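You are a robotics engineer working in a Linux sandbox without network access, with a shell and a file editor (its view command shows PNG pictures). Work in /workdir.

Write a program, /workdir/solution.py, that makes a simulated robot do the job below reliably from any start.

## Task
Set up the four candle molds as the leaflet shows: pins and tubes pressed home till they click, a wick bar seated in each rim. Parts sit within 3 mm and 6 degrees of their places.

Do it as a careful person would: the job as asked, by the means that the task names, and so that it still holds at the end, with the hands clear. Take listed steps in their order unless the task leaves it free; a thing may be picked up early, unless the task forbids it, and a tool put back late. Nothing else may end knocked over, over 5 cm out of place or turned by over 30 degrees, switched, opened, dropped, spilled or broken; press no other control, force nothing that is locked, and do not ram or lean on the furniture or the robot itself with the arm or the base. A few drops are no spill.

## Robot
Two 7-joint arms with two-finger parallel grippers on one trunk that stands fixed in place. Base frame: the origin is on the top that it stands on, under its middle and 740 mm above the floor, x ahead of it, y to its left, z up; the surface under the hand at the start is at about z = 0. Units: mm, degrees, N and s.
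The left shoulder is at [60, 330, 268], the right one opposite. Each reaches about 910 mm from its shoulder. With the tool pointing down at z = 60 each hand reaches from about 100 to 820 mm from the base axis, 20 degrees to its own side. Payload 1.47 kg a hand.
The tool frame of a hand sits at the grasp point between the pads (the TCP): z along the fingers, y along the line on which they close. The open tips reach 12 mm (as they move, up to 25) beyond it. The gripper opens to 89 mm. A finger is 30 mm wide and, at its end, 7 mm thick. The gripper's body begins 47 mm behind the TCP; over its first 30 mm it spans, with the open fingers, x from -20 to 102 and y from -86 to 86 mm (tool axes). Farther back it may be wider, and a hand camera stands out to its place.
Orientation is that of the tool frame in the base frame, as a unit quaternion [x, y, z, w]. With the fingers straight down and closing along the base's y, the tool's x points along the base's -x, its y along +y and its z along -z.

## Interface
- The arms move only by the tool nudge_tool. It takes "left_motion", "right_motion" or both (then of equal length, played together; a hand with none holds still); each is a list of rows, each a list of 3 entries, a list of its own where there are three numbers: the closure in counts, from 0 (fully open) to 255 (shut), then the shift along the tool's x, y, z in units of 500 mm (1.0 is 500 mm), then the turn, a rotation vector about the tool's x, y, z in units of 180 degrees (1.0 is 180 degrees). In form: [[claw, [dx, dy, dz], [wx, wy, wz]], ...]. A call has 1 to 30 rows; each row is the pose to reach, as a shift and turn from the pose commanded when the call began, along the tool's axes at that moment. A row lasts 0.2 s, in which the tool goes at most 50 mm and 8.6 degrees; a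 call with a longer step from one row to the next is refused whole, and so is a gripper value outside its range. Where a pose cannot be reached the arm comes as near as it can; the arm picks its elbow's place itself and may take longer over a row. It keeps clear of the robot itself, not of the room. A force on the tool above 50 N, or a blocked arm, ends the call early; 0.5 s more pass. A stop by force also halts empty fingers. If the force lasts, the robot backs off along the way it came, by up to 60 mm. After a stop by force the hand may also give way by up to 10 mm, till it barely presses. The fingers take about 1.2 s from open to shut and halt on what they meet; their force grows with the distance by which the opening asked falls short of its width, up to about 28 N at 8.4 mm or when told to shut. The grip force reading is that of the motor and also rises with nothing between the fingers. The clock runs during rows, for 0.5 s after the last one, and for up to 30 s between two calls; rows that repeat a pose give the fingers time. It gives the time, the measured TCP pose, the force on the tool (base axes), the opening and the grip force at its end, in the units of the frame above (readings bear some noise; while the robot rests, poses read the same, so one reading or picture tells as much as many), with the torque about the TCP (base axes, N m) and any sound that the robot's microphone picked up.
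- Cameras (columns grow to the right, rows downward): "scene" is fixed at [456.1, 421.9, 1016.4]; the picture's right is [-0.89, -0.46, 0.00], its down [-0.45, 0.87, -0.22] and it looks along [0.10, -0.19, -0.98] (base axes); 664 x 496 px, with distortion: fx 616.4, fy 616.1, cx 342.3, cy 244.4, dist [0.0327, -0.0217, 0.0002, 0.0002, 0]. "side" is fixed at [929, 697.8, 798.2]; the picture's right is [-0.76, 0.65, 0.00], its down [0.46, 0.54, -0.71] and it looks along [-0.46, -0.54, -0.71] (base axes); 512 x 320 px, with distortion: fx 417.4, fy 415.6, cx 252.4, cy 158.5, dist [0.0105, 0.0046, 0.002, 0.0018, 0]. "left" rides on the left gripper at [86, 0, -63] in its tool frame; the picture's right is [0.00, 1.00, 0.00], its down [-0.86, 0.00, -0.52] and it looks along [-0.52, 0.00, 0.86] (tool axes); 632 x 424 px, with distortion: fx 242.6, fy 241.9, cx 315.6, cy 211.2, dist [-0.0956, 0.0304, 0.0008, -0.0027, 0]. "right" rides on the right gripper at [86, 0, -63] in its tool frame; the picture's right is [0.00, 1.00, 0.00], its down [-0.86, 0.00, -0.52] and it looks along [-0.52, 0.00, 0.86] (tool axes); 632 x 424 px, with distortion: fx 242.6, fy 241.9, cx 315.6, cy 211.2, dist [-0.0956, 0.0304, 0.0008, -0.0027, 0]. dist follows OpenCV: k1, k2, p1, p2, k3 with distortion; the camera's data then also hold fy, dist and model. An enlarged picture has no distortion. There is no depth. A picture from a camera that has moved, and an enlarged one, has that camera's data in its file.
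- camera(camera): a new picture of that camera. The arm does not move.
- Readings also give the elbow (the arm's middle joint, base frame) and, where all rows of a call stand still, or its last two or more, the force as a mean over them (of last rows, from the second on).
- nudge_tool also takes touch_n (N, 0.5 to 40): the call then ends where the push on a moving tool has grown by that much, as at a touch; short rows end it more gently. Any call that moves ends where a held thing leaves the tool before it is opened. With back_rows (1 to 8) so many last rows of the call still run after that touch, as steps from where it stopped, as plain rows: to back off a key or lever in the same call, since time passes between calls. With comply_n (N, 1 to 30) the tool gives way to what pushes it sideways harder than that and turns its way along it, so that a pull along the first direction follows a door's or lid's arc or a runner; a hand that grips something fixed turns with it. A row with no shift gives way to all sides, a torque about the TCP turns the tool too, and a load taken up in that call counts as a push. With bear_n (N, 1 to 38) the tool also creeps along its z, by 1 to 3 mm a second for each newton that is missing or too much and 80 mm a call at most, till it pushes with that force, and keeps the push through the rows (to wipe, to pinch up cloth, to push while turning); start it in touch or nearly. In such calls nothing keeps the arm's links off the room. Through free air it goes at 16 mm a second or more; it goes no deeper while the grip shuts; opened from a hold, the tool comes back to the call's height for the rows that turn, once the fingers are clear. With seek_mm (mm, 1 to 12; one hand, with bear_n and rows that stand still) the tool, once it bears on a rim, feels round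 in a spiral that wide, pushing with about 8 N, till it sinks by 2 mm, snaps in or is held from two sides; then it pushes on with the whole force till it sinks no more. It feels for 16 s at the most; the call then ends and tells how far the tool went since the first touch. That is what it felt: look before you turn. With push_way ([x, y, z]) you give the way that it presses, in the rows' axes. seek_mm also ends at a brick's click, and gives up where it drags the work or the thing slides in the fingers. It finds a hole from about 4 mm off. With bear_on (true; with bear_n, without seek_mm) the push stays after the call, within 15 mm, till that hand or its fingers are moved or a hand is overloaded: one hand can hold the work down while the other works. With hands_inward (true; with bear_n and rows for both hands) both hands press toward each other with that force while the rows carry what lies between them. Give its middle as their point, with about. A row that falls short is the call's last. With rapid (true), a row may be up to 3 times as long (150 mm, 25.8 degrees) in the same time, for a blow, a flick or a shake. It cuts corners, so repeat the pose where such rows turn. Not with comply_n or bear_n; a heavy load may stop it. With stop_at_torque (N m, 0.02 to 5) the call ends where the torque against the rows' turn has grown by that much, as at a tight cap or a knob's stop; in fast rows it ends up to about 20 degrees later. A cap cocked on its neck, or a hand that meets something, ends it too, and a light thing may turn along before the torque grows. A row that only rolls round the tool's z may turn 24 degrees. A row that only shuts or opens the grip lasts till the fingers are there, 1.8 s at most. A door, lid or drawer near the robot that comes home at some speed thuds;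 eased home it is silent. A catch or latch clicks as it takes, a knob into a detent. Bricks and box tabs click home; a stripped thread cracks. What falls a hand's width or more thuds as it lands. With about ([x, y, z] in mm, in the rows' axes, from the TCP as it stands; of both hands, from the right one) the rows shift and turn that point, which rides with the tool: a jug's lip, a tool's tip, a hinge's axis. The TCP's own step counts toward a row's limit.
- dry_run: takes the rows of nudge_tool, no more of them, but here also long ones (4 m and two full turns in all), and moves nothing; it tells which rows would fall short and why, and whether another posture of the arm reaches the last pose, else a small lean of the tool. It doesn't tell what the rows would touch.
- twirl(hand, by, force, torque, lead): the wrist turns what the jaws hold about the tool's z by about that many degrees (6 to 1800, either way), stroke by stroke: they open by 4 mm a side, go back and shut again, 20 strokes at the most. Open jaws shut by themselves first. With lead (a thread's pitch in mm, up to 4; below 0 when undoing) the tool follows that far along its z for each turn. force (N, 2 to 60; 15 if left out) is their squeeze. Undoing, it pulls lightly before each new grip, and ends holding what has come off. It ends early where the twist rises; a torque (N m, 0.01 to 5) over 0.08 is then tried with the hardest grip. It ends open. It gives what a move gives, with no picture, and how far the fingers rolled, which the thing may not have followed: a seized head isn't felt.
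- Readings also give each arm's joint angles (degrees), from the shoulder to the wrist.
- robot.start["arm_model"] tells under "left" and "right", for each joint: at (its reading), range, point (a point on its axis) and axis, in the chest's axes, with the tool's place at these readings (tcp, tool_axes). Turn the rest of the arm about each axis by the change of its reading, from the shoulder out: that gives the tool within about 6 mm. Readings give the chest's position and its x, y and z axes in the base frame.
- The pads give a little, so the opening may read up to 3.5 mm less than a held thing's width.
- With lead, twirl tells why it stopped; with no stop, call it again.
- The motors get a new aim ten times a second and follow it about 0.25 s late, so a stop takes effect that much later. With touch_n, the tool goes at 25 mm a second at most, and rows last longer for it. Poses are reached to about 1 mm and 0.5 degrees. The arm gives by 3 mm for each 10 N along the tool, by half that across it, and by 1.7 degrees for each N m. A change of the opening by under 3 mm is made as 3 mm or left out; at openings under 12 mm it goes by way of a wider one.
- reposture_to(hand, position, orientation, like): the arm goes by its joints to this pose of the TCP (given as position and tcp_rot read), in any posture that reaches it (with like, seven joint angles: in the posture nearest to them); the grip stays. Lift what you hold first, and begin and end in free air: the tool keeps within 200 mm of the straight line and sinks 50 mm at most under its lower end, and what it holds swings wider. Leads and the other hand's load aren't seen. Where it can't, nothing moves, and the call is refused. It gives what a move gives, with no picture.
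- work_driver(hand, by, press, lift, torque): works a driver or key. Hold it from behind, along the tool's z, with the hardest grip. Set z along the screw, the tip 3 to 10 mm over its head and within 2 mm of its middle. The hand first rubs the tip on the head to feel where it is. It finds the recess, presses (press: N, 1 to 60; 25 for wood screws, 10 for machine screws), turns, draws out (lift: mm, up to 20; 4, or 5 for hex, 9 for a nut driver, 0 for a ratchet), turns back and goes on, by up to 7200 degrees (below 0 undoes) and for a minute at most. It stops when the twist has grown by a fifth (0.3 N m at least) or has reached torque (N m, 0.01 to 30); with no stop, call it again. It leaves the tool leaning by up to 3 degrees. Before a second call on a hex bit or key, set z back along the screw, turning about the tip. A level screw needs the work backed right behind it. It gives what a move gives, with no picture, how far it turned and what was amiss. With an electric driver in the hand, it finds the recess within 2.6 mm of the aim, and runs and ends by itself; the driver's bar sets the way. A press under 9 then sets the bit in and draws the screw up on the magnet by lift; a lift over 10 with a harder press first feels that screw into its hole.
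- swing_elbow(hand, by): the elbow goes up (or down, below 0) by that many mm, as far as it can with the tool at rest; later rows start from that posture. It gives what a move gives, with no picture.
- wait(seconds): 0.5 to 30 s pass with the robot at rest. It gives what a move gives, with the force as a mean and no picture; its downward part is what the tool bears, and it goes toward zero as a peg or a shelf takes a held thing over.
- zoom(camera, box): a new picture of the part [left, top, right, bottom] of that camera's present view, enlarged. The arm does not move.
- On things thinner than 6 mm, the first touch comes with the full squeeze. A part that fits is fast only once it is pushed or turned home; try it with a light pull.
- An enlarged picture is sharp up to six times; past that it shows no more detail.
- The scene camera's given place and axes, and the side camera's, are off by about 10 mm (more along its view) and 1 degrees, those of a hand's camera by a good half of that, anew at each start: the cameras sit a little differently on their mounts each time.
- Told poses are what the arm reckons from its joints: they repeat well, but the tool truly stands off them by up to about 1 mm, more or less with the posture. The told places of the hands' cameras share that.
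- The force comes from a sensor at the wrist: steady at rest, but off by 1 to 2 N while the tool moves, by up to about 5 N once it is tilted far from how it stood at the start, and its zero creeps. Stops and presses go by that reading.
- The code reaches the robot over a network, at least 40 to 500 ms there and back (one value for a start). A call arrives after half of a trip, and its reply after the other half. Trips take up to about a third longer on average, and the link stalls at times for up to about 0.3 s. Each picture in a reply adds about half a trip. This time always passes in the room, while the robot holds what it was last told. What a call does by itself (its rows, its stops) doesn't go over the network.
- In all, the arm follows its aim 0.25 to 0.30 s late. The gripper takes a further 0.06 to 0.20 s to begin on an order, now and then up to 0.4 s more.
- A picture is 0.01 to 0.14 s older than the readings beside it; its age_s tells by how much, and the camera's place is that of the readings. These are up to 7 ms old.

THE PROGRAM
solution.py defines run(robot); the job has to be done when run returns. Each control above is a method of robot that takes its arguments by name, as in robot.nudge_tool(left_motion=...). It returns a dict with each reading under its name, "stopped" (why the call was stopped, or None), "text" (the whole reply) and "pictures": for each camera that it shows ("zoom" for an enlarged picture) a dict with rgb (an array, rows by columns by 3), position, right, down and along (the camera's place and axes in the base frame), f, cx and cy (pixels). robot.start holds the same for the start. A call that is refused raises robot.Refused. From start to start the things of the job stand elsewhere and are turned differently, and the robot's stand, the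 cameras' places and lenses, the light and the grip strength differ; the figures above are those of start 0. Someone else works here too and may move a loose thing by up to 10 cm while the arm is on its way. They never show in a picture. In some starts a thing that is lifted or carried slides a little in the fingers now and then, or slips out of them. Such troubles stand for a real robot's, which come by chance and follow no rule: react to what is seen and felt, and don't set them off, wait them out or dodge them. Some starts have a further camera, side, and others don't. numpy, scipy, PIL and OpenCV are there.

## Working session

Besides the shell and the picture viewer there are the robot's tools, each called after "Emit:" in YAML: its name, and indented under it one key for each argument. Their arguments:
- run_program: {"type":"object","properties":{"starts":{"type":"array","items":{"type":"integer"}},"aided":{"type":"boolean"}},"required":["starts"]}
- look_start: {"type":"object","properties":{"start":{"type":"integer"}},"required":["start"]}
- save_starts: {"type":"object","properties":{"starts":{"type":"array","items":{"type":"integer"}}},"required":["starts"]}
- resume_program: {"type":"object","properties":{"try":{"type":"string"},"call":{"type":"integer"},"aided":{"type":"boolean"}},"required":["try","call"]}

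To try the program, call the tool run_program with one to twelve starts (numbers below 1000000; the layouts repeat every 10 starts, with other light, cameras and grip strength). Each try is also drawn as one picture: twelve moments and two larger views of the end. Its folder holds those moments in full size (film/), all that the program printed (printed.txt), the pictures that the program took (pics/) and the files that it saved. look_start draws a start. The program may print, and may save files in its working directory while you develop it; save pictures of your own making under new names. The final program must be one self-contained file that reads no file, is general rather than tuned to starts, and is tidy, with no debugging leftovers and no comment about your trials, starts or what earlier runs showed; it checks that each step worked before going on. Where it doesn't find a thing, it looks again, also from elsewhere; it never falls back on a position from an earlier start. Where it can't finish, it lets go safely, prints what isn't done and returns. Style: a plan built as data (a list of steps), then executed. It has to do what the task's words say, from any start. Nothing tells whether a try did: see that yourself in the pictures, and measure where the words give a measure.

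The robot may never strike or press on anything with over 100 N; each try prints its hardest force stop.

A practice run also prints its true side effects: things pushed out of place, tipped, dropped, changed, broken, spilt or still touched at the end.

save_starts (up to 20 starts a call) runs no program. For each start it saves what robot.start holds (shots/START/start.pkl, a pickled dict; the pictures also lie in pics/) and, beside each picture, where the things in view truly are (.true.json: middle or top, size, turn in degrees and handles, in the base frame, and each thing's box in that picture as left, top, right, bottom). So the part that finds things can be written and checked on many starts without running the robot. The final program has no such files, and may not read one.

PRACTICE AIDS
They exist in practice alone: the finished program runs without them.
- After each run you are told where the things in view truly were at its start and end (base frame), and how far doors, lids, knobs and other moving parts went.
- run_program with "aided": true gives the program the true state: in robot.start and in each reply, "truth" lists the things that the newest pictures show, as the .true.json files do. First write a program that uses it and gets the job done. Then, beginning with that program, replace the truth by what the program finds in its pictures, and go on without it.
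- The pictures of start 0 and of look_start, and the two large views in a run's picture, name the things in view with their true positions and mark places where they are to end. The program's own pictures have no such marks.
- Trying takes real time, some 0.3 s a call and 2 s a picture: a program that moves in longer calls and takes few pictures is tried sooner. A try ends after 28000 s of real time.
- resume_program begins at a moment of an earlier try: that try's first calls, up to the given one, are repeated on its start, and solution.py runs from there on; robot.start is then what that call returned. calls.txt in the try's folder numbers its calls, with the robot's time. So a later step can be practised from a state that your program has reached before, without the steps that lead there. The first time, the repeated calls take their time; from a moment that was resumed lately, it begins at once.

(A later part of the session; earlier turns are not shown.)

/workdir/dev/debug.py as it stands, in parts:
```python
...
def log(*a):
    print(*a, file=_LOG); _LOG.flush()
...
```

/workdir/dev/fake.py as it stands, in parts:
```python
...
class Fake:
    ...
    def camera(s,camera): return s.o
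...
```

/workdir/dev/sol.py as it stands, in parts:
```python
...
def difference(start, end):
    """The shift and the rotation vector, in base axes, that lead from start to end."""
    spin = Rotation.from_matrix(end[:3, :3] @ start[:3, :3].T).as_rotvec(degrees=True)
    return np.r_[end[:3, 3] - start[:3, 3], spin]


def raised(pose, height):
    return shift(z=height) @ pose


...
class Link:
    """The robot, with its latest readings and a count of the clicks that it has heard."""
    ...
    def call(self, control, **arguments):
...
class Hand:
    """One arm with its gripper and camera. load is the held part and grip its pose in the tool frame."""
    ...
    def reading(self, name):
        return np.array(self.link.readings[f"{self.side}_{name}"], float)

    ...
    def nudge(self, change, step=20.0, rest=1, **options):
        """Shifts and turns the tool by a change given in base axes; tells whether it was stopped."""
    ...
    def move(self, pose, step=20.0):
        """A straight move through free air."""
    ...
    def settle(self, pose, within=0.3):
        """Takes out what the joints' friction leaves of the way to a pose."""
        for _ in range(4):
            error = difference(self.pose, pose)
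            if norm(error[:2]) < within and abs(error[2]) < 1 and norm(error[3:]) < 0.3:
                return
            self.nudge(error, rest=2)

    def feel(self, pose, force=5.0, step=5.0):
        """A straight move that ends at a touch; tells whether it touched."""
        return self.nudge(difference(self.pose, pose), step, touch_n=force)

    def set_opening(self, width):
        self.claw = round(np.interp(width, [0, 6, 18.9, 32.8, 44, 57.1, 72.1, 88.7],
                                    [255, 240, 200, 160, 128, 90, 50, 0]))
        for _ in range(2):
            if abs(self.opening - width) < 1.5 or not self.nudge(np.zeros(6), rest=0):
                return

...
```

```bash
cd /workdir && cat dev/src/50* 
```

```text
# ---------------------------------------------------------------- the bench

SURROUNDINGS = [box((0, 0, -500), (6000, 6000, 1000)), cylinder(70, 0, 1200), box((-540, 0, 100), (1000, 3000, 200))]
LIKELY = 0.4


class Bench:
    """What the robot knows of the things on the table, and how it gets about among them."""

    def __init__(self, robot):
        self.link = Link(robot)
        self.hands = [Hand(self.link, side) for side in ("left", "right")]
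        self.board = self.rack = self.leaflet = self.table = self.main = None
        self.parts = [Thing(shape, np.eye(4), lost=True) for shape in (PIN,) * 4 + TUBES * 2 + (BAR,) * 4]
        self.charted, self.unseen = False, [box((900, 0, 140), (1300, 2400, 280))]

    def other(self, hand):
        return self.hands[hand is self.hands[0]]

    def lost(self, *shapes):
        return [part for part in self.parts if part.lost and (part.shape in shapes or not shapes)]

    def inside(self, slot, *shapes):
        return next((part for part in self.parts if part.slot == slot and part.shape in shapes), None)

    def seat(self, shape, slot):
        """Where a part of a shape belongs in a mold."""
        height = self.inside(slot, *TUBES).shape.length + 3 if shape is BAR else shape.length / 2
        return self.rack.pose @ shift(SLOTS[slot], 0, PLATE_TOP + height)

    def solids(self, *ignored):
        """The solids of the furniture of the job and of all parts but the ignored and the held."""
        if not self.board:
            return []
        ignored += tuple(hand.load for hand in self.hands)
        things = [self.board, self.rack] + [part for part in self.parts if part not in ignored and not part.lost]
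        return [solid for thing in things for solid in thing.solids] + self.leaflet.solids

    def obstacles(self, hand, *ignored):
        solids = self.solids(*ignored)
        if solids:
            solids[-1] = solids[-1].grown(5 if self.charted else 15)
        if solids and (self.lost() or not self.charted):
            solids.append(box((0, 0, 70), (860, 400, 140)).at(self.board.pose))
        near = [cube for cube in self.other(hand).body() if norm(cube.pose[:3, 3] - hand.arm.shoulder) < 1000]
        return SURROUNDINGS + self.unseen + solids + near

    def reach(self, hand, options, obstacles, hover=0.0, enough=6):
        """The best of the options (cost, tool pose, tool balls, ...) that the hand can come down to from hover
        above it, with the posture up there; None if there is none."""
        arm, now, found = hand.arm, hand.posture, []
        low, high = arm.swing(now, obstacles)
        for option in sorted(options, key=lambda option: option[0]):
            cost, pose, balls = option[:3]
            if len(found) >= enough or found and cost > min(entry[0] for entry in found):
                break
            postures = arm.postures(pose)
            postures = postures[(low < postures[:, 0]) & (postures[:, 0] < high)]
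            if not len(postures) or gap(place(pose, balls[:, :3]), balls[:, 3], obstacles) < 1:
                continue
            effort = (norm((postures - now) * (1, 1, 1, 1, 0.8, 0.8, 0.5), axis=1) / 100
                      + norm((postures - EASY_POSTURE) * (0.6, 0.3, 0.6, 0, 0.6, 0.3, 0.2), axis=1) / 100
                      + np.maximum(20 - arm.slack(postures), 0) / 15)
            order = np.argsort(effort)
            order = np.r_[order[:24], order[24::4]]
            postures, effort = postures[order], effort[order]
            room = arm.clearance(postures, balls, obstacles)
            postures, effort, room = postures[room > 1], effort[room > 1], room[room > 1]
            if hover and len(postures):
                for height in (hover / 2, hover):
                    postures, reached = arm.follow(postures, raised(pose, height), 2)
                    above = np.where(reached, arm.clearance(postures, balls, obstacles), -1)
                    room = np.minimum(room, above)
                effort = effort + np.maximum(20 - above, 0) / 20
            if (room > 1).any():
                total = np.where(room > 1, cost + effort + np.maximum(8 - room, 0) / 8, np.inf)
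                found.append((total.min(), option, postures[total.argmin()]))
        return min(found, key=lambda entry: entry[0])[1:] if found else None

    def go(self, hand, posture):
        """Brings a hand to a posture, after the other hand has made way."""
        self.park(self.other(hand))
        hand.travel(posture, self.obstacles(hand))

    def park(self, hand):
        posture = np.array([65 * hand.arm.outward, -35, 0, 125, 0, 90, 0]) * hand.arm.signs
        if np.abs(hand.posture - posture).max() > 10:
            hand.travel(posture, self.obstacles(hand))

    def view_from(self, hand, point, distance, wanted):
        """Points a hand's camera at a point. wanted(tilt, bearing) is the cost of looking from that side."""
        balls, options = hand.tool_balls(), []
        for tilt, bearing, farther in itertools.product((-25, -10, 5, 20, 35), range(0, 360, 15), (0, 50, 110)):
            camera = frame(point) @ turn("z", bearing + 90) @ turn("x", 180 + tilt) @ shift(z=-distance - farther)
            if not any(solid.hides(point[None], camera[:3, 3], 10)[0] for solid in self.leaflet.solids):
                pose = camera @ turn("x", -8) @ inverse(hand.mount)
                options.append((wanted(tilt, bearing) + farther / 70, pose, balls, tilt, bearing))
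        self.park(self.other(hand))
        choice = self.reach(hand, options, [solid.grown(12) for solid in self.obstacles(hand)], enough=12)
        if not choice:
            raise Setback("no place to look from")
        self.go(hand, choice[1])
        return choice[0][3:]

    def find_layout(self):
        """The rough layout from the first pictures, or from new ones with the arms out of the way."""
        pictures = self.link.robot.start["pictures"]
        for attempt in range(2 if self.board else 0, 3):
            if attempt:
                for hand in self.hands:
                    self.park(hand) if attempt > 1 else hand.move(raised(hand.pose, 120))
                pictures = {name: self.link.call("camera", camera=name)["pictures"][name] for name in pictures}
            views = []
            for name, picture in pictures.items():
                blockers = [solid for hand in self.hands for solid in (
                    [solid.at(hand.pose) for solid in hand_solids(hand.opening)] if name == hand.side else hand.body())]
                views.append(View(picture, blockers=blockers))
            layout = find_layout(views)
            if layout:
                self.board, self.rack, self.leaflet = map(Thing, (BOARD, RACK, LEAFLET), layout)
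                self.main = self.main or min(self.hands, key=lambda hand: norm(hand.arm.shoulder - self.rack.middle))
                self.unseen = []
                return
        raise Setback("the work board is not in sight")

    def overview(self):
        """Pictures of the whole board from high up."""
        views = []
        for along in (-260, 0, 260):
            self.view_from(self.main, (self.board.pose @ shift(along, 20))[:3, 3], 380, lambda tilt, _: abs(tilt) / 15)
            views.append(self.main.look())
        return views

    def views_of(self, hand, point, distance, tilts):
        """Pictures of a point, at about those tilts and each from another side."""
        views, sides = [], []
        for tilt_wanted in tilts:
            def wanted(tilt, bearing):
                apart = min([abs((bearing - side + 180) % 360 - 180) for side in sides] + [75])
                return abs(tilt - tilt_wanted) / 15 - apart / 15

            sides.append(self.view_from(hand, point, distance, wanted)[1])
            views.append(hand.look())
        return views

    def gauge_camera(self, hand, views=()):
        """Looks at the rack from several sides to learn where it is and how the camera truly sits on the hand."""
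        views = [*views, *self.views_of(hand, self.rack.middle + (0, 0, BASE_TOP), 200, (5, 35, -25, 35, 5, -25))]
        seated = [part for part in self.parts if part.slot is not None]
        built = Shape("rack", RACK.spacing, *RACK.solids, *(
            solid.at(inverse(self.rack.pose) @ self.seat(part.shape, part.slot))
            for part in seated for solid in part.shape.solids))
        hand.fix, self.rack.pose = calibrate(views, built, self.rack.pose)
        hand.calibrated = True
        for part in seated:
            part.pose = self.seat(part.shape, part.slot)
        return views

    def survey(self):
        """Finds the board, the rack, the leaflet and the parts."""
        self.charted = False
        self.find_layout()
        views = self.gauge_camera(self.main, self.overview())
        board, rack, leaflet = self.board, self.rack, self.leaflet
        board.pose, _ = fit(BOARD, rack.pose @ shift(y=50), views, [6, 6, 0, 0, 0, 1.5], rack.solids + leaflet.solids)
        rough, _ = face_fit(views, "grey", LEAFLET.solids[0], [leaflet.pose] * 8, [15, 15, 0, 0, 0, 3])
        leaflet.pose, _ = fit(LEAFLET, rough, views, [5, 5, 0, 0, 0, 1])
        self.table, self.charted = self.table or table_top(views, board.pose), True
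        for part in self.parts:
            if part.slot is None and all(part is not hand.load for hand in self.hands):
                part.pose, part.lost = board.pose, True
        self.claim(views, board.pose, (480, 240), False)
        log(show(board), show(rack), show(leaflet), self.main.side, 'fix', difference(np.eye(4), self.main.fix).round(2).tolist())

    def berths(self, family):
        """The holes and molds in which parts of a family may rest without being seated."""
        if PIN in family:
            poses = [self.board.pose @ shift(u, v, MAT_TOP + PIN.length / 2) for u, v in PIN_HOLES]
            poses += [self.seat(PIN, slot) for slot in range(4) if not self.inside(slot, PIN)]
            known = [part.middle for part in self.parts if part.shape is PIN and not part.lost]
            return [Thing(PIN, pose) for pose in poses if all(norm(pose[:3, 3] - middle) > 15 for middle in known)]
        below = TUBES if BAR in family else (PIN,)
        slots = [slot for slot in range(4) if self.inside(slot, *below) and not self.inside(slot, *family)]
        ways = [turn("z", yaw) for yaw in range(0, 180, 20)] if BAR in family else [shift(z=1), shift(z=12)]
        return [Thing(shape, self.seat(shape, slot) @ way) for shape in family for slot in slots for way in ways]

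    def claim(self, views, area, half, fallen):
        """Takes what the views show in a rectangle for the parts that are lost, which may have fallen on others."""
        for family in ((PIN,), TUBES, (BAR,)):
            lost = self.lost(*family)
            if lost:
                patch = Patch(views, area, half, self.solids(), self.table)
                found = patch.detect(family if fallen or PIN not in family else (), len(lost) + 3, self.berths(family),
                                     (MAT_TOP, PLATE_TOP + 4)[:1 + fallen])
                for part, (thing, score) in zip(lost, found):
                    log('claim', show(thing), round(score, 2))
                    if score > LIKELY:
                        part.shape, part.pose, part.lost = thing.shape, thing.pose, False

    def search(self):
        """Looks for the lost parts: where they were last, then all over the table."""
        spots = [part.pose for part in self.lost()]
        spots += [self.board.pose @ shift(u, v) for v in (70, -130) for u in (0, 200, -200, 380, -380)]
        for spot in spots:
            if self.lost():
                views = self.views_of(self.main, np.r_[spot[:2, 3], MAT_TOP], 280, (10, 30))
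                self.claim(views, shift(*spot[:2, 3]), (190, 190), True)
        if self.lost():
            raise Setback(f"a {self.lost()[0].shape.name} is nowhere to be seen")

    def locate(self, hand, part):
        """Takes a close look at a part from where the hand is."""
        patch = Patch([hand.look(part.corners, 25)], shift(*part.middle[:2]), (70, 70), self.solids(part), self.table)
        family = {PIN: (), BAR: (BAR,)}.get(part.shape, TUBES)
        for thing, score in patch.detect(family, 2, [Thing(part.shape, part.pose)]):
            log('locate', show(thing), round(score, 2), 'moved', thing.middle - part.middle)
            if score > LIKELY and norm(thing.middle - part.middle) < 45:
                part.shape, part.pose = thing.shape, thing.pose
                return
        part.lost = True
        raise Setback(f"the {part.shape.name} is not where it was")
```

```bash
cd /workdir && cat dev/src/60* dev/src/90* dev/debug.py dev/exp.sh dev/lg.sh; cat dev/e1.py
```

```text
# ---------------------------------------------------------------- the job

HOVER = 55.0
PIN_TOP = PLATE_TOP + PIN.length


class Job(Bench):
    """The steps of the plan, and the moves that they are made of."""

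    def loose(self, *shapes):
        return [part for part in self.parts if part.shape in shapes and part.slot is None]

    def take(self, part):
        """Picks a part up; returns the hand that holds it."""
        for looks in range(4):
            hand, grasp, posture = self.plan_grasp(part)
            above = raised(grasp.pose, HOVER)
            away = difference(hand.pose, above)
            log('grasp', show(part), 'cost', round(grasp.cost, 1), 'tilt', round(lean(-grasp.pose[:3, 2])), 'open', grasp.opening, grasp.widths, grasp.direct, posture.round())
            if looks and norm(away[:3]) < 20 and norm(away[3:]) < 12 and np.abs(posture - hand.posture).max() < 40:
                break
            self.go(hand, posture)
            hand.set_opening(grasp.opening)
            self.locate(hand, part)
        else:
            raise Setback(f"no steady view of the {part.shape.name}")
        hand.set_opening(grasp.opening)
        hand.move(above)
        if not hand.feel(raised(grasp.pose, 8), 4):
            hand.feel(raised(grasp.pose, -5 if part.shape is PIN and not standing(part) else 0), 3, 3)
        if hand.pose[2, 3] > grasp.pose[2, 3] + 3:
            raise Setback(f"the fingers met something above the {part.shape.name}")
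        hand.set_opening(0)
        if not grasp.widths[0] < hand.opening < grasp.widths[1]:
            hand.set_opening(grasp.opening)
            raise Setback(f"the fingers did not close properly on the {part.shape.name}")
        hand.load, hand.grasp, hand.grip = part, grasp, inverse(hand.pose) @ grasp.pose @ grasp.grip
        hand.grip[1, 3] = grasp.grip[1, 3]
        hand.move(raised(hand.pose, max(HOVER, self.way_up(hand))), 12)
        return hand

    def plan_grasp(self, part):
        options = grasps(part)
        for hand in (self.main, self.other(self.main)):
            self.park(self.other(hand))
            choice = self.reach(hand, options, self.obstacles(hand), HOVER)
            if choice:
                if not hand.calibrated:
                    self.gauge_camera(hand)
                return hand, *choice
        raise Setback(f"the {part.shape.name} is out of reach")

    def free_spots(self, part):
        """Places on the board with room for a hand, each with its cost."""
        spots = Patch((), self.board.pose @ shift(y=-10), (330, 105)).grid(MAT_TOP, 15).reshape(-1, 3)
        room, headroom = (np.min([solid.distance(spots + (0, 0, height)) for solid in self.solids()[1:]], 0)
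                          for height in (5, 60))
        lying = [tube.middle for tube in self.loose(*TUBES) if tube is not part and not standing(tube)]
        cost = (norm(spots - part.middle, axis=1) / 300 + np.maximum(np.maximum(50 - room, 62 - headroom), 0) / 10
                + np.maximum(np.abs(norm(spots - self.main.arm.shoulder * (1, 1, 0), axis=1) - 480) - 100, 0) / 40
                + np.maximum(place(inverse(self.board.pose), spots)[:, 1] - 40, 0) / 40
                + sum(np.maximum(200 - norm(spots - middle, axis=1), 0) / 100 for middle in lying))
        order = [i for i in np.argsort(cost) if room[i] > 36]
        return [(spots[i], cost[i]) for i in order[:6] + order[6:120:6]]

    def put_down(self, hand):
        """Puts the held part on a free place of the board, in the attitude that its grasp allows."""
        part, grasp = hand.load, hand.grasp
        opening = min(hand.opening + 18, 88)
        balls = hand_balls(opening, hand.opening)

        def tool_pose(spot):
            below, hand_below = hang(part.shape, hand.grip, grasp.attitude, balls)
            return raised(spot, max(below, hand_below + 1.5)) @ grasp.attitude @ inverse(hand.grip)

        options = []
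        for (point, cost), yaw in itertools.product(self.free_spots(part), range(0, 360, 20)):
            spot = frame(point) @ turn("z", yaw)
            pose = tool_pose(spot)
            options.append((cost + norm(difference(hand.pose, pose)[3:]) / 150, pose, balls, spot))
        choice = self.reach(hand, options, self.obstacles(hand), HOVER - 10, 15)
        if not choice:
            raise Setback(f"no place for the {part.shape.name}")
        log('put', choice[0][3][:3, 3], 'cost', round(choice[0][0], 1), choice[1].round())
        self.go(hand, choice[1])
        if grasp.widths[1] - grasp.widths[0] < 10:
            hand.gauge_load(hand.look(part.corners))
        pose = tool_pose(choice[0][3])
        hand.move(raised(pose, 35))
        if not hand.feel(raised(pose, 4), 4):
            hand.feel(raised(pose, -12), 3, 2)
        log('down at', round(hand.pose[2, 3] - pose[2, 3], 1))
        hand.release(opening)
        hand.move(raised(hand.pose, HOVER))
        self.locate(hand, part)

    def stand(self, count):
        """Sees to it that so many tubes stand upright."""
        for _ in range(4):
            lying = [tube for tube in self.loose(*TUBES) if not standing(tube)]
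            hand = next((hand for hand in self.hands if hand.load), None)
            if not hand and len(lying) <= 4 - count:
                return
            self.put_down(hand or self.take(min(lying, key=lambda tube: norm(tube.middle - self.main.arm.shoulder))))
        raise Setback("a tube does not stay upright")

    def ready(self, shape, slot):
        """Gets a part of a shape into the main hand, held so that it can go into a mold."""
        for _ in range(8):
            hand = next((hand for hand in self.hands if hand.load), None)
            if hand is self.main and hand.load.shape is shape and hand.grasp.direct:
                return hand
            if hand:
                self.put_down(hand)
            elif self.loose(shape):
                self.take(min(self.loose(shape), key=lambda part: norm(part.middle - self.seat(shape, slot)[:3, 3])))
            else:
                for tube in self.loose(*TUBES):
                    tube.lost = True
                raise Setback(f"no {shape.name} is left")
        raise Setback(f"no good hold on a {shape.name}")

    def fill(self, shape, slot):
        """Puts a part into a mold and makes sure that it sits."""
        hand = self.ready(shape, slot)
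        part, seat, clicks = hand.load, self.seat(shape, slot), self.link.clicks
        gate = BASE_TOP if shape is PIN else PIN_TOP
        entry = gate - min(solid.at(seat).bottom for solid in shape.solids)
        opening = {PIN: 20, BAR: 30}.get(shape, 60)
        balls, options = hand_balls(opening, hand.opening), []
        for yaw in range(0, 360, 180 if shape is BAR else 15):
            pose = seat @ turn("z", yaw) @ inverse(hand.grip)
            options.append((norm(difference(hand.pose, pose)[3:]) / 150, pose, balls, seat @ turn("z", yaw)))
        choice = self.reach(hand, options, self.obstacles(hand), entry + 24, 12)
        if not choice:
            self.put_down(hand)
            raise Setback(f"the {shape.name} cannot be brought into its mold as it is held")
        log('fill', shape.name, slot, choice[1].round())
        self.go(hand, choice[1])
        seat = self.sight(hand, slot, choice[0][3], entry) if lean(-hand.pose[:3, 2]) < 45 else choice[0][3]
        self.lower(hand, seat, entry)
        hand.release(opening)
        part.pose = seat
        if shape is not BAR:
            self.press(hand, seat, shape, clicks)
        part.slot = slot
        self.lift_clear(hand)
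        hand.look(part.corners)
        log('FILLED', show(part))

    def sight(self, hand, slot, seat, entry):
        """Sees the held part and its mold in one picture; corrects the grip and returns the corrected seat."""
        shape, pose = hand.load.shape, seat @ inverse(hand.grip)
        back = frame({PIN: -28, BAR: -38}.get(shape, -8) * pose[:3, 0] * (1, 1, 0))
        hand.move(back @ raised(pose, entry + (10 if shape is PIN else 24)))
        foot = self.rack.pose @ shift(SLOTS[slot])
        if shape is BAR:
            tube = self.inside(slot, *TUBES).shape
            mold = Thing(Shape("mold", 3, cylinder(TUBE_RADIUS, tube.length + 9, tube.length + PLATE_TOP, bore=20),
                               cylinder(2, tube.length + PLATE_TOP, PIN_TOP)), foot)
        else:
            mold = Thing(BASE, foot)
        held = Thing(TIP, hand.load.pose @ shift(z=-PIN.length / 2)) if shape is PIN else hand.load
        view = hand.look(np.vstack([mold.corners, held.corners]))
        if shape is PIN:
            tip, score = fit(TIP, held.pose, [view], [4, 2, 0, 0, 0, 0], axes=view.tool[:3, :3])
            slip = (tip - held.pose)[:3, 3] @ view.tool[:3, :3]
            log('tip', slip, round(score, 2))
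            hand.grip = shift(y=slip[1]) @ turn("y", np.degrees(slip[0] / 107)) @ hand.grip
        else:
            hand.gauge_load(view)
        covers = [solid.at(view.tool @ hand.grip).grown(1) for solid in shape.solids]
        found, score = fit(mold.shape, foot, [view], [2.5, 2.5, 0.3, 0, 0, 0], covers)
        log('mold', (found - foot)[:3, 3], round(score, 2))
        if score < 0.3:
            self.charted = False
            raise Setback("the mold is not where it was")
        return shift(*(found - foot)[:2, 3]) @ seat

    def lower(self, hand, seat, entry):
        """Lowers the held part into its seat; where it lands on an edge, tries the places around."""
        pose = seat @ inverse(hand.grip)
        hand.move(raised(pose, entry + 10))
        start = entry + 5 if hand.load.shape is BAR else 17
        stride = 3.0 if hand.load.shape is PIN else 1.3
        if hand.load.shape in TUBES and hand.feel(raised(pose, start)):
            raise Setback("the tube does not pass over the pin")
        for x, y in [(0, 0), (1, 0), (-1, 0), (0, 1), (0, -1), (2, 0), (-2, 0), (1, 1), (-1, 1), (1, -1), (-1, -1)]:
            aim = frame(stride * (x * np.cross(pose[:3, 1], (0, 0, -1)) + y * pose[:3, 1])) @ pose
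            hand.settle(raised(aim, start))
            hand.feel(raised(aim, -5), 3, 3)
            height = hand.pose[2, 3] - pose[2, 3]
            log('lowered', x, y, round(height, 1), 'torque', hand.reading('wrist_torque').round(3).tolist())
            if height < 3.3:
                return
            hand.move(raised(hand.pose, start - height))
        raise Setback(f"the {hand.load.shape.name} does not go into its place")

    def press(self, hand, seat, shape, clicks):
        """Presses on the top of a pin or tube with the fingertips until it clicks."""
        opening = 0 if shape is PIN else 39
        top = shift(*seat[:3, 3]) @ shift(z=shape.length / 2 + fingertip(opening) + 1.5)
        if lean(-hand.pose[:3, 2]) > 12:
            self.lift_clear(hand)
            options = [(0, raised(top, 8) @ turn("z", yaw) @ DOWNWARD, hand.tool_balls()) for yaw in range(0, 360, 30)]
            choice = self.reach(hand, options, self.obstacles(hand), 25, 12)
            if not choice:
                raise Setback(f"no room to press the {shape.name}")
            self.go(hand, choice[1])
        pose = top @ turn("z", heading(-hand.pose[:3, 0])) @ DOWNWARD
        hand.move(raised(hand.pose, pose[2, 3] + 8 - hand.pose[2, 3]))
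        hand.set_opening(opening)
        hand.settle(raised(pose, 6))
        rest = hand.reading("wrist_force")
        touched = hand.feel(raised(pose, -5), 3, 2)
        log('touch', touched, round(hand.pose[2, 3] - pose[2, 3], 1))
        total, force = np.zeros(6), np.zeros(3)
        while touched and self.link.clicks == clicks and force[2] < 40 and total[2] > -35:
            change = difference(hand.pose, pose) + np.r_[0.15 * force[:2], 0, 0, 0, 0]
            change[2] = -2.5
            hand.nudge(change)
            total, force = total + change, hand.reading("wrist_force") - rest
        log('pressed', total, force, round(hand.pose[2, 3] - pose[2, 3], 1))
        hand.nudge(-total, 5, 0)
        if self.link.clicks == clicks:
            raise Setback(f"the {shape.name} does not click")

    def way_up(self, hand):
        """How far a hand has to rise to be clear of everything."""
        balls, obstacles = hand.tool_balls(), [solid for solid in self.obstacles(hand) if solid.top < 200]
        return next((height for height in range(0, 190, 10)
                     if gap(place(raised(hand.pose, height), balls[:, :3]), balls[:, 3], obstacles) > 15), 0)

    def lift_clear(self, hand):
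        height = self.way_up(hand)
        if height:
            hand.move(raised(hand.pose, height), 15)

    def recover(self):
        """Gets the hands clear and finds again whatever is not where it was."""
        for hand in self.hands:
            self.lift_clear(hand)
        if not self.charted:
            self.survey()
        self.search()


PLAN = [
    ("survey",),
    ("search",),
    *(("stand", count) for count in (1, 2, 3, 4)),
    *(("fill", PIN, slot) for slot in (3, 2, 1, 0)),
    *(("fill", TALL, slot) for slot in (1, 2)),
    *(("fill", SHORT, slot) for slot in (0, 3)),
    *(("fill", BAR, slot) for slot in (3, 2, 1, 0)),
]


def run(robot):
    job = Job(robot)
    for name, *arguments in PLAN:
        for attempt in range(4):
            try:
                log('=== STEP', name, [getattr(a, 'name', a) for a in arguments], attempt, 'call', _STATE['n'])
                if attempt:
                    job.recover()
                getattr(job, name)(*arguments)
                break
            except Setback as setback:
                log('!!! SETBACK', setback)
        else:
            print("not done:", name)
            return


# ---------------------------------------------------------------- debugging (not in the final program)
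import pickle, time as _time, traceback
np.set_printoptions(precision=1, suppress=True, linewidth=200)
_LOG = open('log.txt', 'w'); _SHOTS = []; _STATE = {'n': 0, 'truth': {}, 't0': _time.time()}
def log(*a):
    print(*a, file=_LOG); _LOG.flush()
_call = Link.call
def _logged(self, control, **k):
    _STATE['n'] += 1; n = _STATE['n']
    try:
        o = _call(self, control, **k)
    except self.robot.Refused as e:
        log(n, control, 'REFUSED', str(e)[:200], np.array(k.get('like', []))); raise
    h = k.get('hand') or ('left' if 'left_motion' in k else 'right' if 'right_motion' in k else None)
    if h:
        ex = [l[:70] for l in o['text'].split('\n') if not l.startswith(('left_', 'right_', 'chest', 't:', 'truth', 'stops so')) and 'joints allow' not in l]
        dq = ('dq %.0f' % np.abs(np.subtract(o[h + '_joint angles'], k['like'])).max(), np.round(k['like']).astype(int)) if 'like' in k else ()
        log('  .', n, control[:5], h[0], k.get('touch_n', ''), o[h + '_position'], 'F', o[h + '_wrist_force'], 'w', o[h + '_gripper_width'], *dq, *ex)
    if o.get('pictures'):
        _SHOTS.append(dict(n=n, picture=list(o['pictures'].values())[0], camera=k.get('camera'), truth=o.get('truth'), state={a: b for a, b in self.readings.items() if a not in ('pictures', 'text', 'arm_model')}))
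        log('  .', n, control, k, 'shot', len(_SHOTS) - 1)
        if o.get('truth'): _STATE['truth'] = o['truth']
    return o
Link.call = _logged
_look = Hand.look
def _look2(self, *a, **k):
    v = _look(self, *a, **k); _SHOTS[-1].update(fix=self.fix, mount=self.mount, opening=self.opening, load=self.load and (self.load.shape.name, self.grip)); v.shot = len(_SHOTS) - 1
    return v
Hand.look = _look2
def true_of(thing):
    T = [t for t in _STATE['truth'] if thing.shape.name.split()[0] in t['name'] and thing.shape.name.split()[-1] in t['name']]
    if not T: return ''
    t = min(T, key=lambda t: norm(t['centre'] - thing.middle)); return f"T{t['centre']} y{t['yaw']} t{t['tilt']}"
def show(thing):
    a = thing.pose[:3, 0 if thing.shape not in (PIN, TALL, SHORT) else 2]
    return f"{thing.shape.name} {thing.middle} y{heading(a):.1f} t{lean(thing.pose[:3, 2]):.1f} {true_of(thing)}"
_run = run
def run(robot):
    try:
        _run(robot)
    except Exception:
        log(traceback.format_exc()); raise
    finally:
        log('real', round(_time.time() - _STATE['t0']), 'cpu', round(_time.process_time()), 'calls', _STATE['n'], 'shots', len(_SHOTS))
        for s in _SHOTS: s['picture'] = dict(s['picture'], rgb=cv2.imencode('.png', s['picture']['rgb'])[1])
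        pickle.dump(_SHOTS, open('shots.pkl', 'wb'))
cd /workdir; (cat dev/src/[1-8]*.py; cat dev/$1; cat dev/debug.py) > solution.py
grep -v '^  \.' /workdir/runs/$1/log.txt | grep -v -E "${2:-^(claim|grasp|put|board)}" | sed -e 's/  */ /g' | cut -c1-${3:-150}


def run(robot):
    link = Link(robot)
    if 'left' not in robot.start.get('pictures', {}):
        robot.start['pictures'] = {c: robot.camera(camera=c)['pictures'][c] for c in ('left', 'right')}
    h = Hand(link, 'left'); h.claw = 255
    P = h.pose; P[2, 3] = 129.0
    def truth():
        o = link.call('camera', camera='left')
        log([(x['centre'], x['yaw'], x['tilt'], x['foot_top_z']) for x in o['truth'] if 'tall' in x['name'] and abs(x['centre'][1] - 152) < 9])
    for dx in (0, 78):
        for yaw in (0, 12, 25, 45, 70, -40):
            A = shift(dx) @ P @ turn('z', yaw)
            h.move(raised(A, 17)); h.settle(raised(A, 17))
            h.feel(raised(A, -6), 3, 2); log('dx', dx, 'yaw', yaw, 'z', h.pose[2, 3], 'clicks', link.clicks)
            if yaw in (0, 45): truth()
            h.move(raised(h.pose, 17))
        h.move(raised(h.pose, 120)); h.move(shift(78 - dx) @ h.pose)
```

```bash
cd /workdir && grep -n "STEP\|touch\|pressed\|lowered\|SETBACK" runs/019_start10/log.txt | sed -e 's/  */ /g' | cut -c1-120 | tail -32; echo; grep -n "STEP\|touch\|pressed\|lowered\|SETBACK" runs/019_start3/log.txt | sed -e 's/  */ /g' | cut -c1-120 | tail -24
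```

```text
225:=== STEP fill ['wick pin', 2] 0 call 185
248:lowered 0 0 1.3 torque [-0.01, -0.04, 0.0]
254:touch True 0.0
260:pressed [ -3.4 1.6 -12.5 0.4 0.6 -0.3] [ 0.4 -0.4 14.2] -1.5
265:=== STEP fill ['wick pin', 1] 0 call 217
289:lowered 0 0 1.4 torque [0.0, -0.03, 0.01]
298:touch True 0.0
304:pressed [ -2.9 2. -12.5 0. 0.9 0.3] [-0.4 -0.1 16.2] -1.5
309:=== STEP fill ['wick pin', 0] 0 call 253
334:lowered 0 0 0.8 torque [-0.03, 0.01, 0.0]
340:touch True -0.3
345:pressed [ -2.6 0.9 -10. 0.3 0.7 0. ] [-0.9 1.2 14. ] -1.6
350:=== STEP fill ['tall tube', 1] 0 call 286
373:lowered 0 0 1.7 torque [-0.04, 0.0, -0.01]
382:touch True -0.5
395:pressed [-10. 3.7 -30. 0.6 2.6 -0.3] [ 2.9 -0.8 41. ] -0.4
397:!!! SETBACK the tall tube does not click
398:=== STEP fill ['tall tube', 1] 1 call 324
426:lowered 0 0 1.6 torque [-0.05, 0.04, -0.01]
433:touch True -0.8
448:pressed [-11.3 5.9 -35. 0.6 2.1 0.1] [-2.2 -1.1 17.5] -0.9
450:!!! SETBACK the tall tube does not click
451:=== STEP fill ['tall tube', 1] 2 call 366
478:lowered 0 0 2.0 torque [-0.04, 0.04, 0.01]
485:touch True -0.6
497:pressed [ -8. 4.2 -27.5 0.3 0.8 -0.2] [-7.4 0.6 40.6] -2.1
499:!!! SETBACK the tall tube does not click
500:=== STEP fill ['tall tube', 1] 3 call 405
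527:lowered 0 0 1.7 torque [-0.05, 0.02, 0.01]
536:touch True -0.4
551:pressed [ -9. 4.1 -35. 0.8 1.6 0. ] [-2.5 0.9 29.3] -2.1
553:!!! SETBACK the tall tube does not click

409:=== STEP fill ['tall tube', 2] 0 call 341
437:lowered 0 0 3.0 torque [-0.01, 0.02, 0.0]
446:touch True 0.8
454:pressed [ -5.3 1.8 -17.5 0.6 1. 0.3] [-2. -5. 22.9] -2.1
459:=== STEP fill ['short tube', 0] 0 call 382
484:lowered 0 0 1.7 torque [0.0, 0.03, -0.02]
491:touch True -0.8
502:pressed [ -9.3 -1.8 -25. 0.1 1.4 -0.2] [-2.6 -2. 41.1] -2.5
504:!!! SETBACK the short tube does not click
505:=== STEP fill ['short tube', 0] 1 call 418
532:lowered 0 0 1.5 torque [0.02, 0.03, -0.02]
538:touch True -0.6
553:pressed [-14.3 -4.1 -35. -0.5 2.3 0.1] [-1. -0.2 24. ] -1.1
555:!!! SETBACK the short tube does not click
556:=== STEP fill ['short tube', 0] 2 call 459
583:lowered 0 0 1.6 torque [-0.06, -0.01, -0.01]
592:touch True -0.5
605:pressed [-12. -3. -30. -0.6 2.5 -0.2] [ 0.4 -1.5 44.6] -3.2
607:!!! SETBACK the short tube does not click
608:=== STEP fill ['short tube', 0] 3 call 501
635:lowered 0 0 1.8 torque [-0.04, 0.03, -0.02]
644:touch True -0.5
659:pressed [ -5.4 3.2 -35. 0.2 0.8 0.6] [-4.1 -3.3 11.7] -16.3
661:!!! SETBACK the short tube does not click
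```

```bash
cd /workdir && sed -n '380,396p;431,449p;534,552p' runs/019_start10/log.txt | sed -e 's/  */ /g' | cut -c1-170; echo; sed -n '489,503p;642,660p' runs/019_start3/log.txt | sed -e 's/  */ /g' | cut -c1-170
```

```text
 . 310 nudge l [511.0, 151.1, 144.9] F [-0.1, 0.2, 0.3] w 39.4
 . 311 nudge l 3 [510.1, 151.2, 138.5] F [-0.2, 0.3, 0.8] w 39.4 stopped in row 6 (left hand): the force on the tool changed by as much
touch True -0.5
 . 312 nudge l [510.4, 151.1, 138.4] F [-1.0, 0.6, 3.9] w 40.1
 . 313 nudge l [512.2, 150.8, 138.1] F [-0.6, 0.1, 6.9] w 39.1
 . 314 nudge l [511.6, 150.6, 138.2] F [0.1, 0.5, 10.7] w 39.4
 . 315 nudge l [512.1, 150.6, 138.1] F [1.5, -1.1, 12.5] w 39.4
 . 316 nudge l [511.9, 150.6, 138.0] F [0.8, -0.2, 17.0] w 40.5
 . 317 nudge l [511.6, 151.0, 137.0] F [2.1, -0.4, 17.9] w 42.2
 . 318 nudge l [511.3, 150.6, 138.0] F [1.5, 0.4, 24.3] w 37.7
 . 319 nudge l [511.4, 150.7, 137.9] F [2.0, -0.7, 26.9] w 37.7
 . 320 nudge l [511.8, 150.8, 138.9] F [0.6, 0.1, 32.5] w 32.0
 . 321 nudge l [511.6, 150.8, 136.6] F [-1.0, 1.0, 36.5] w 42.8
 . 322 nudge l [511.8, 150.6, 135.8] F [4.4, -2.0, 32.5] w 44.9
 . 323 nudge l [512.1, 150.6, 138.6] F [2.8, -0.6, 41.3] w 32.3
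pressed [-10. 3.7 -30. 0.6 2.6 -0.3] [ 2.9 -0.8 41. ] -0.4
 . 324 nudge l [510.4, 151.3, 138.2] F [0.1, 0.4, 1.8] w 40.5 stopped in row 7 (left hand): the held thing left the tool; the comman
 . 350 nudge l [510.1, 151.3, 144.6] F [-0.1, 0.4, 0.4] w 39.1
 . 351 nudge l 3 [510.4, 150.8, 138.2] F [-0.2, 0.6, 1.2] w 39.1 stopped in row 6 (left hand): the force on the tool changed by as much
touch True -0.8
 . 352 nudge l [510.6, 150.8, 138.2] F [-0.1, -0.2, 3.7] w 39.1
 . 353 nudge l [511.0, 151.0, 138.1] F [-2.2, 0.5, 8.5] w 40.1
 . 354 nudge l [511.1, 150.9, 138.1] F [-1.9, 1.1, 11.1] w 40.1
 . 355 nudge l [510.6, 150.9, 138.0] F [-0.9, 0.0, 15.4] w 40.5
 . 356 nudge l [510.4, 150.9, 138.4] F [-2.3, 0.5, 19.5] w 36.7
 . 357 nudge l [510.8, 151.0, 138.3] F [-3.5, 1.4, 24.1] w 36.7
 . 358 nudge l [511.3, 150.8, 138.4] F [-2.1, 0.3, 25.7] w 37.1
 . 359 nudge l [510.9, 150.9, 138.3] F [-3.3, -0.1, 30.9] w 37.7
 . 360 nudge l [510.8, 151.0, 138.3] F [-3.6, 1.4, 34.2] w 38.1
 . 361 nudge l [510.5, 151.0, 138.0] F [-4.1, 0.7, 38.1] w 39.1
 . 362 nudge l [510.8, 151.0, 137.9] F [-0.8, 1.4, 6.1] w 39.4 stopped in row 1 (left hand): the held thing left the tool; the comman
 . 363 nudge l [511.9, 150.4, 137.9] F [-0.9, 0.5, 9.9] w 40.1
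 . 364 nudge l [510.8, 150.6, 137.9] F [-0.4, 0.1, 13.5] w 39.4
 . 365 nudge l [510.4, 150.5, 138.1] F [-2.3, -0.7, 17.9] w 36.7
pressed [-11.3 5.9 -35. 0.6 2.1 0.1] [-2.2 -1.1 17.5] -0.9
 . 366 nudge l [513.9, 148.9, 146.3] F [0.0, 0.2, 0.3] w 39.1 stopped in row 5 (left hand): the held thing left the tool; the comman
 . 433 nudge l [510.9, 151.7, 145.0] F [0.2, 0.2, 0.4] w 39.1
 . 434 nudge l 3 [509.7, 150.9, 138.6] F [-0.2, 0.4, 1.0] w 39.1 stopped in row 6 (left hand): the force on the tool changed by as much
touch True -0.4
 . 435 nudge l [510.6, 151.1, 138.4] F [-1.0, 0.0, 3.8] w 39.4
 . 436 nudge l [511.4, 150.9, 138.4] F [-1.6, 0.0, 9.1] w 40.1
 . 437 nudge l [511.4, 150.9, 138.1] F [-1.7, 0.6, 11.6] w 40.1
 . 438 nudge l [510.4, 150.8, 137.8] F [-1.6, 1.4, 15.1] w 40.5
 . 439 nudge l [510.8, 150.8, 137.9] F [-3.2, 1.8, 20.7] w 39.4
 . 440 nudge l [510.5, 150.7, 138.9] F [-1.1, 0.4, 3.1] w 35.7 stopped in row 1 (left hand): the held thing left the tool; the comman
 . 441 nudge l [511.2, 150.7, 138.2] F [-0.4, -0.1, 5.1] w 39.4
 . 442 nudge l [511.1, 150.6, 138.1] F [-0.1, -0.3, 8.4] w 40.1
 . 443 nudge l [510.1, 150.9, 138.9] F [-2.5, 0.9, 13.6] w 31.6
 . 444 nudge l [510.9, 151.1, 137.0] F [-4.3, 0.4, 16.9] w 42.5
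 . 445 nudge l [511.3, 151.2, 138.0] F [-3.9, 2.0, 21.6] w 37.1
 . 446 nudge l [510.8, 151.2, 137.9] F [-3.8, 2.0, 24.8] w 37.7
 . 447 nudge l [510.3, 151.1, 137.9] F [-3.3, 2.3, 27.5] w 38.1
 . 448 nudge l [510.8, 151.0, 136.9] F [-2.3, 1.1, 29.7] w 42.2
pressed [ -9. 4.1 -35. 0.8 1.6 0. ] [-2.5 0.9 29.3] -2.1
 . 449 nudge l [512.6, 149.5, 146.1] F [0.1, 0.4, 0.3] w 38.1 stopped in row 7 (left hand): the held thing left the tool; the comman

 . 406 nudge r [484.6, -199.0, 114.5] F [0.3, 0.1, 0.1] w 39.2
 . 407 nudge r 3 [484.8, -198.8, 108.1] F [0.0, 0.0, 0.6] w 39.2 stopped in row 6 (right hand): the force on the tool changed by as muc
touch True -0.8
 . 408 nudge r [484.7, -199.3, 108.0] F [-0.5, 1.3, 4.3] w 39.6
 . 409 nudge r [485.0, -199.1, 107.9] F [-3.1, 0.1, 10.5] w 39.6
 . 410 nudge r [485.0, -199.1, 107.8] F [-4.0, 0.2, 14.4] w 40.5
 . 411 nudge r [485.0, -199.3, 108.0] F [-4.1, -1.9, 20.9] w 37.2
 . 412 nudge r [485.3, -199.2, 108.0] F [-4.0, -1.4, 23.5] w 37.7
 . 413 nudge r [485.1, -199.8, 107.9] F [-4.0, -2.5, 28.9] w 38.4
 . 414 nudge r [485.1, -199.4, 107.8] F [-4.0, -2.6, 32.5] w 38.8
 . 415 nudge r [485.3, -199.1, 106.0] F [-3.6, -1.4, 34.3] w 46.3
 . 416 nudge r [485.4, -199.6, 106.8] F [-2.7, -2.3, 37.8] w 43.5
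 . 417 nudge r [485.3, -199.3, 106.4] F [-2.3, -1.9, 41.2] w 45.2
pressed [ -9.3 -1.8 -25. 0.1 1.4 -0.2] [-2.6 -2. 41.1] -2.5
 . 418 nudge r [485.1, -199.5, 108.4] F [0.1, 0.0, 0.4] w 38.8 stopped in row 6 (right hand): the held thing left the tool; the comma
 . 529 nudge r [484.7, -199.9, 114.9] F [0.2, 0.1, -0.3] w 39.2
 . 530 nudge r 3 [485.3, -200.7, 108.4] F [0.3, 0.3, 0.1] w 39.2 stopped in row 6 (right hand): the force on the tool changed by as muc
touch True -0.5
 . 531 nudge r [485.6, -200.2, 108.3] F [0.1, -0.7, 3.4] w 39.2
 . 532 nudge r [485.4, -199.9, 107.9] F [-1.5, -0.8, 8.8] w 40.0
 . 533 nudge r [485.5, -199.8, 107.9] F [-2.4, -0.4, 12.3] w 40.0
 . 534 nudge r [485.7, -201.3, 107.6] F [-3.9, -1.7, 18.6] w 39.2
 . 535 nudge r [485.8, -200.2, 107.8] F [-3.4, -1.9, 21.2] w 38.8
 . 536 nudge r [485.7, -200.5, 108.7] F [-3.6, -2.9, 26.1] w 32.8
 . 537 nudge r [485.7, -200.9, 107.8] F [-2.2, -3.4, 29.0] w 38.4
 . 538 nudge r [485.8, -200.1, 107.4] F [-0.2, -3.2, 28.5] w 39.2
 . 539 nudge r [486.1, -200.2, 106.7] F [-2.0, -2.1, 34.4] w 42.4
 . 540 nudge r [485.9, -200.4, 106.6] F [-0.4, -2.1, 38.4] w 42.4
 . 541 nudge r [483.8, -200.3, 97.8] F [6.4, -4.5, 22.5] w 57.5
 . 542 nudge r [482.0, -204.6, 93.4] F [0.8, -0.2, 2.2] w 40.7 stopped in row 1 (right hand): the held thing left the tool; the comma
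 . 543 nudge r [485.1, -200.8, 93.9] F [-2.4, -2.9, 8.5] w 37.7
 . 544 nudge r [485.6, -200.3, 92.6] F [-3.9, -3.2, 11.4] w 46.8
pressed [ -5.4 3.2 -35. 0.2 0.8 0.6] [-4.1 -3.3 11.7] -16.3
 . 545 nudge r [490.5, -203.1, 121.9] F [0.1, 0.3, -0.3] w 39.2
```

```bash
cd /workdir
cat > dev/e2.py <<'E'


def run(robot):
    link = Link(robot)
    if 'left' not in robot.start.get('pictures', {}):
        robot.start['pictures'] = {c: robot.camera(camera=c)['pictures'][c] for c in ('left', 'right')}
    h = Hand(link, 'left'); h.claw = 255
    P = h.pose; P[2, 3] = 129.0
    h.feel(raised(P, -6), 3, 2)
    h.set_opening(60)
    h.move(raised(P, 18))
    def st(tag):
        log(tag, 'd', difference(P, h.pose), 'F', h.reading('wrist_force'), 'T', h.reading('wrist_torque').round(2).tolist(), 'w', h.opening, 'ff', h.reading('finger_force'), 't', link.readings['t'])
    for opening in (28, 33, 22):
        for opts in (dict(bear_n=38), dict(bear_n=38, comply_n=3), dict(touch_n=38)):
            h.set_opening(opening); h.settle(raised(P, 15))
            h.feel(raised(P, 0), 3, 2); st(f'touch {opening} {opts}')
            if 'bear_n' in opts:
                o = link.call('nudge_tool', left_motion=[[h.claw, [0, 0, 0], [0, 0, 0]]] * 10, **opts)
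            else:
                o = link.call('nudge_tool', left_motion=[[h.claw, [0, 0, 3 * i / 500], [0, 0, 0]] for i in range(1, 12)], **opts)
            st('  pressed'); log('     ', [l for l in o['text'].split('\n') if not l.startswith(('left_', 'right_', 'chest', 't:', 'truth'))])
            for i in range(3):
                link.call('wait', seconds=0.5); st('  wait')
            h.nudge(np.r_[0, 0, 30, 0, 0, 0], 5); st('  up')
            h.move(raised(P, 18))
E
sh dev/exp.sh e2.py
```

```text
(no output)
```

Emit:
resume_program:
  try: "019_start10"
  call: 302
  aided: true

```text
start 10: the program ran to its end; ended at 642 s after 97 calls; force stops 1, the hardest at 50 N; side effects: mould pin2 is still touched; mould tube1 is still touched; picture: runs/021_start10/film.png
truly, at the start (base frame, mm): wick bar middle [351.0, 257.0, 15.0], turned 41.0 degrees; wick bar middle [247.0, 325.0, 15.0], turned 56.0 degrees; wick bar middle [410.0, 373.0, 9.0], turned -16.0 degrees; wick bar middle [283.0, 155.0, 15.0], turned -154.0 degrees; wick pin middle [335.0, 118.0, 66.0], turned -180.0 degrees; short mold tube middle [487.0, 287.0, 31.0], turned 107.0 degrees; wick pin middle [295.0, 118.0, 66.0], turned -180.0 degrees; tall mold tube middle [833.0, 58.0, 31.0], turned -90.0 degrees; wick pin middle [255.0, 118.0, 66.0], turned -180.0 degrees; tall mold tube middle [825.0, 187.0, 31.0], turned 20.0 degrees; wick pin middle [215.0, 118.0, 66.0], turned -180.0 degrees; short mold tube middle [708.0, 258.0, 31.0], turned -167.0 degrees; candle mold leaflet middle [544.0, -103.0, 133.0], turned -174.0 degrees; mold rack middle [550.0, 152.0, 22.0], turned -180.0 degrees; work board middle [550.0, 202.0, 17.0], turned -180.0 degrees
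truly, at the end (base frame, mm): wick bar middle [351.0, 257.0, 15.0], turned 41.0 degrees; wick bar middle [247.0, 325.0, 15.0], turned 56.0 degrees; wick bar middle [410.0, 373.0, 9.0], turned -16.0 degrees; wick bar middle [283.0, 155.0, 15.0], turned -154.0 degrees; wick pin middle [659.0, 149.0, 84.0], turned -173.0 degrees; short mold tube middle [489.0, 252.0, 38.0], turned 110.0 degrees; wick pin middle [582.0, 152.0, 91.0], turned -177.0 degrees; tall mold tube middle [506.0, 150.0, 100.0], turned -56.0 degrees; wick pin middle [504.0, 155.0, 98.0], turned -178.0 degrees; tall mold tube middle [669.0, 253.0, 53.0], turned 9.0 degrees; wick pin middle [426.0, 158.0, 105.0], turned 172.0 degrees; short mold tube middle [578.0, 252.0, 38.0], turned -90.0 degrees; mold rack middle [538.0, 153.0, 35.0], turned 178.0 degrees; work board middle [550.0, 202.0, 17.0], turned -180.0 degrees; candle mold leaflet middle [544.0, -103.0, 133.0], turned -174.0 degrees
```

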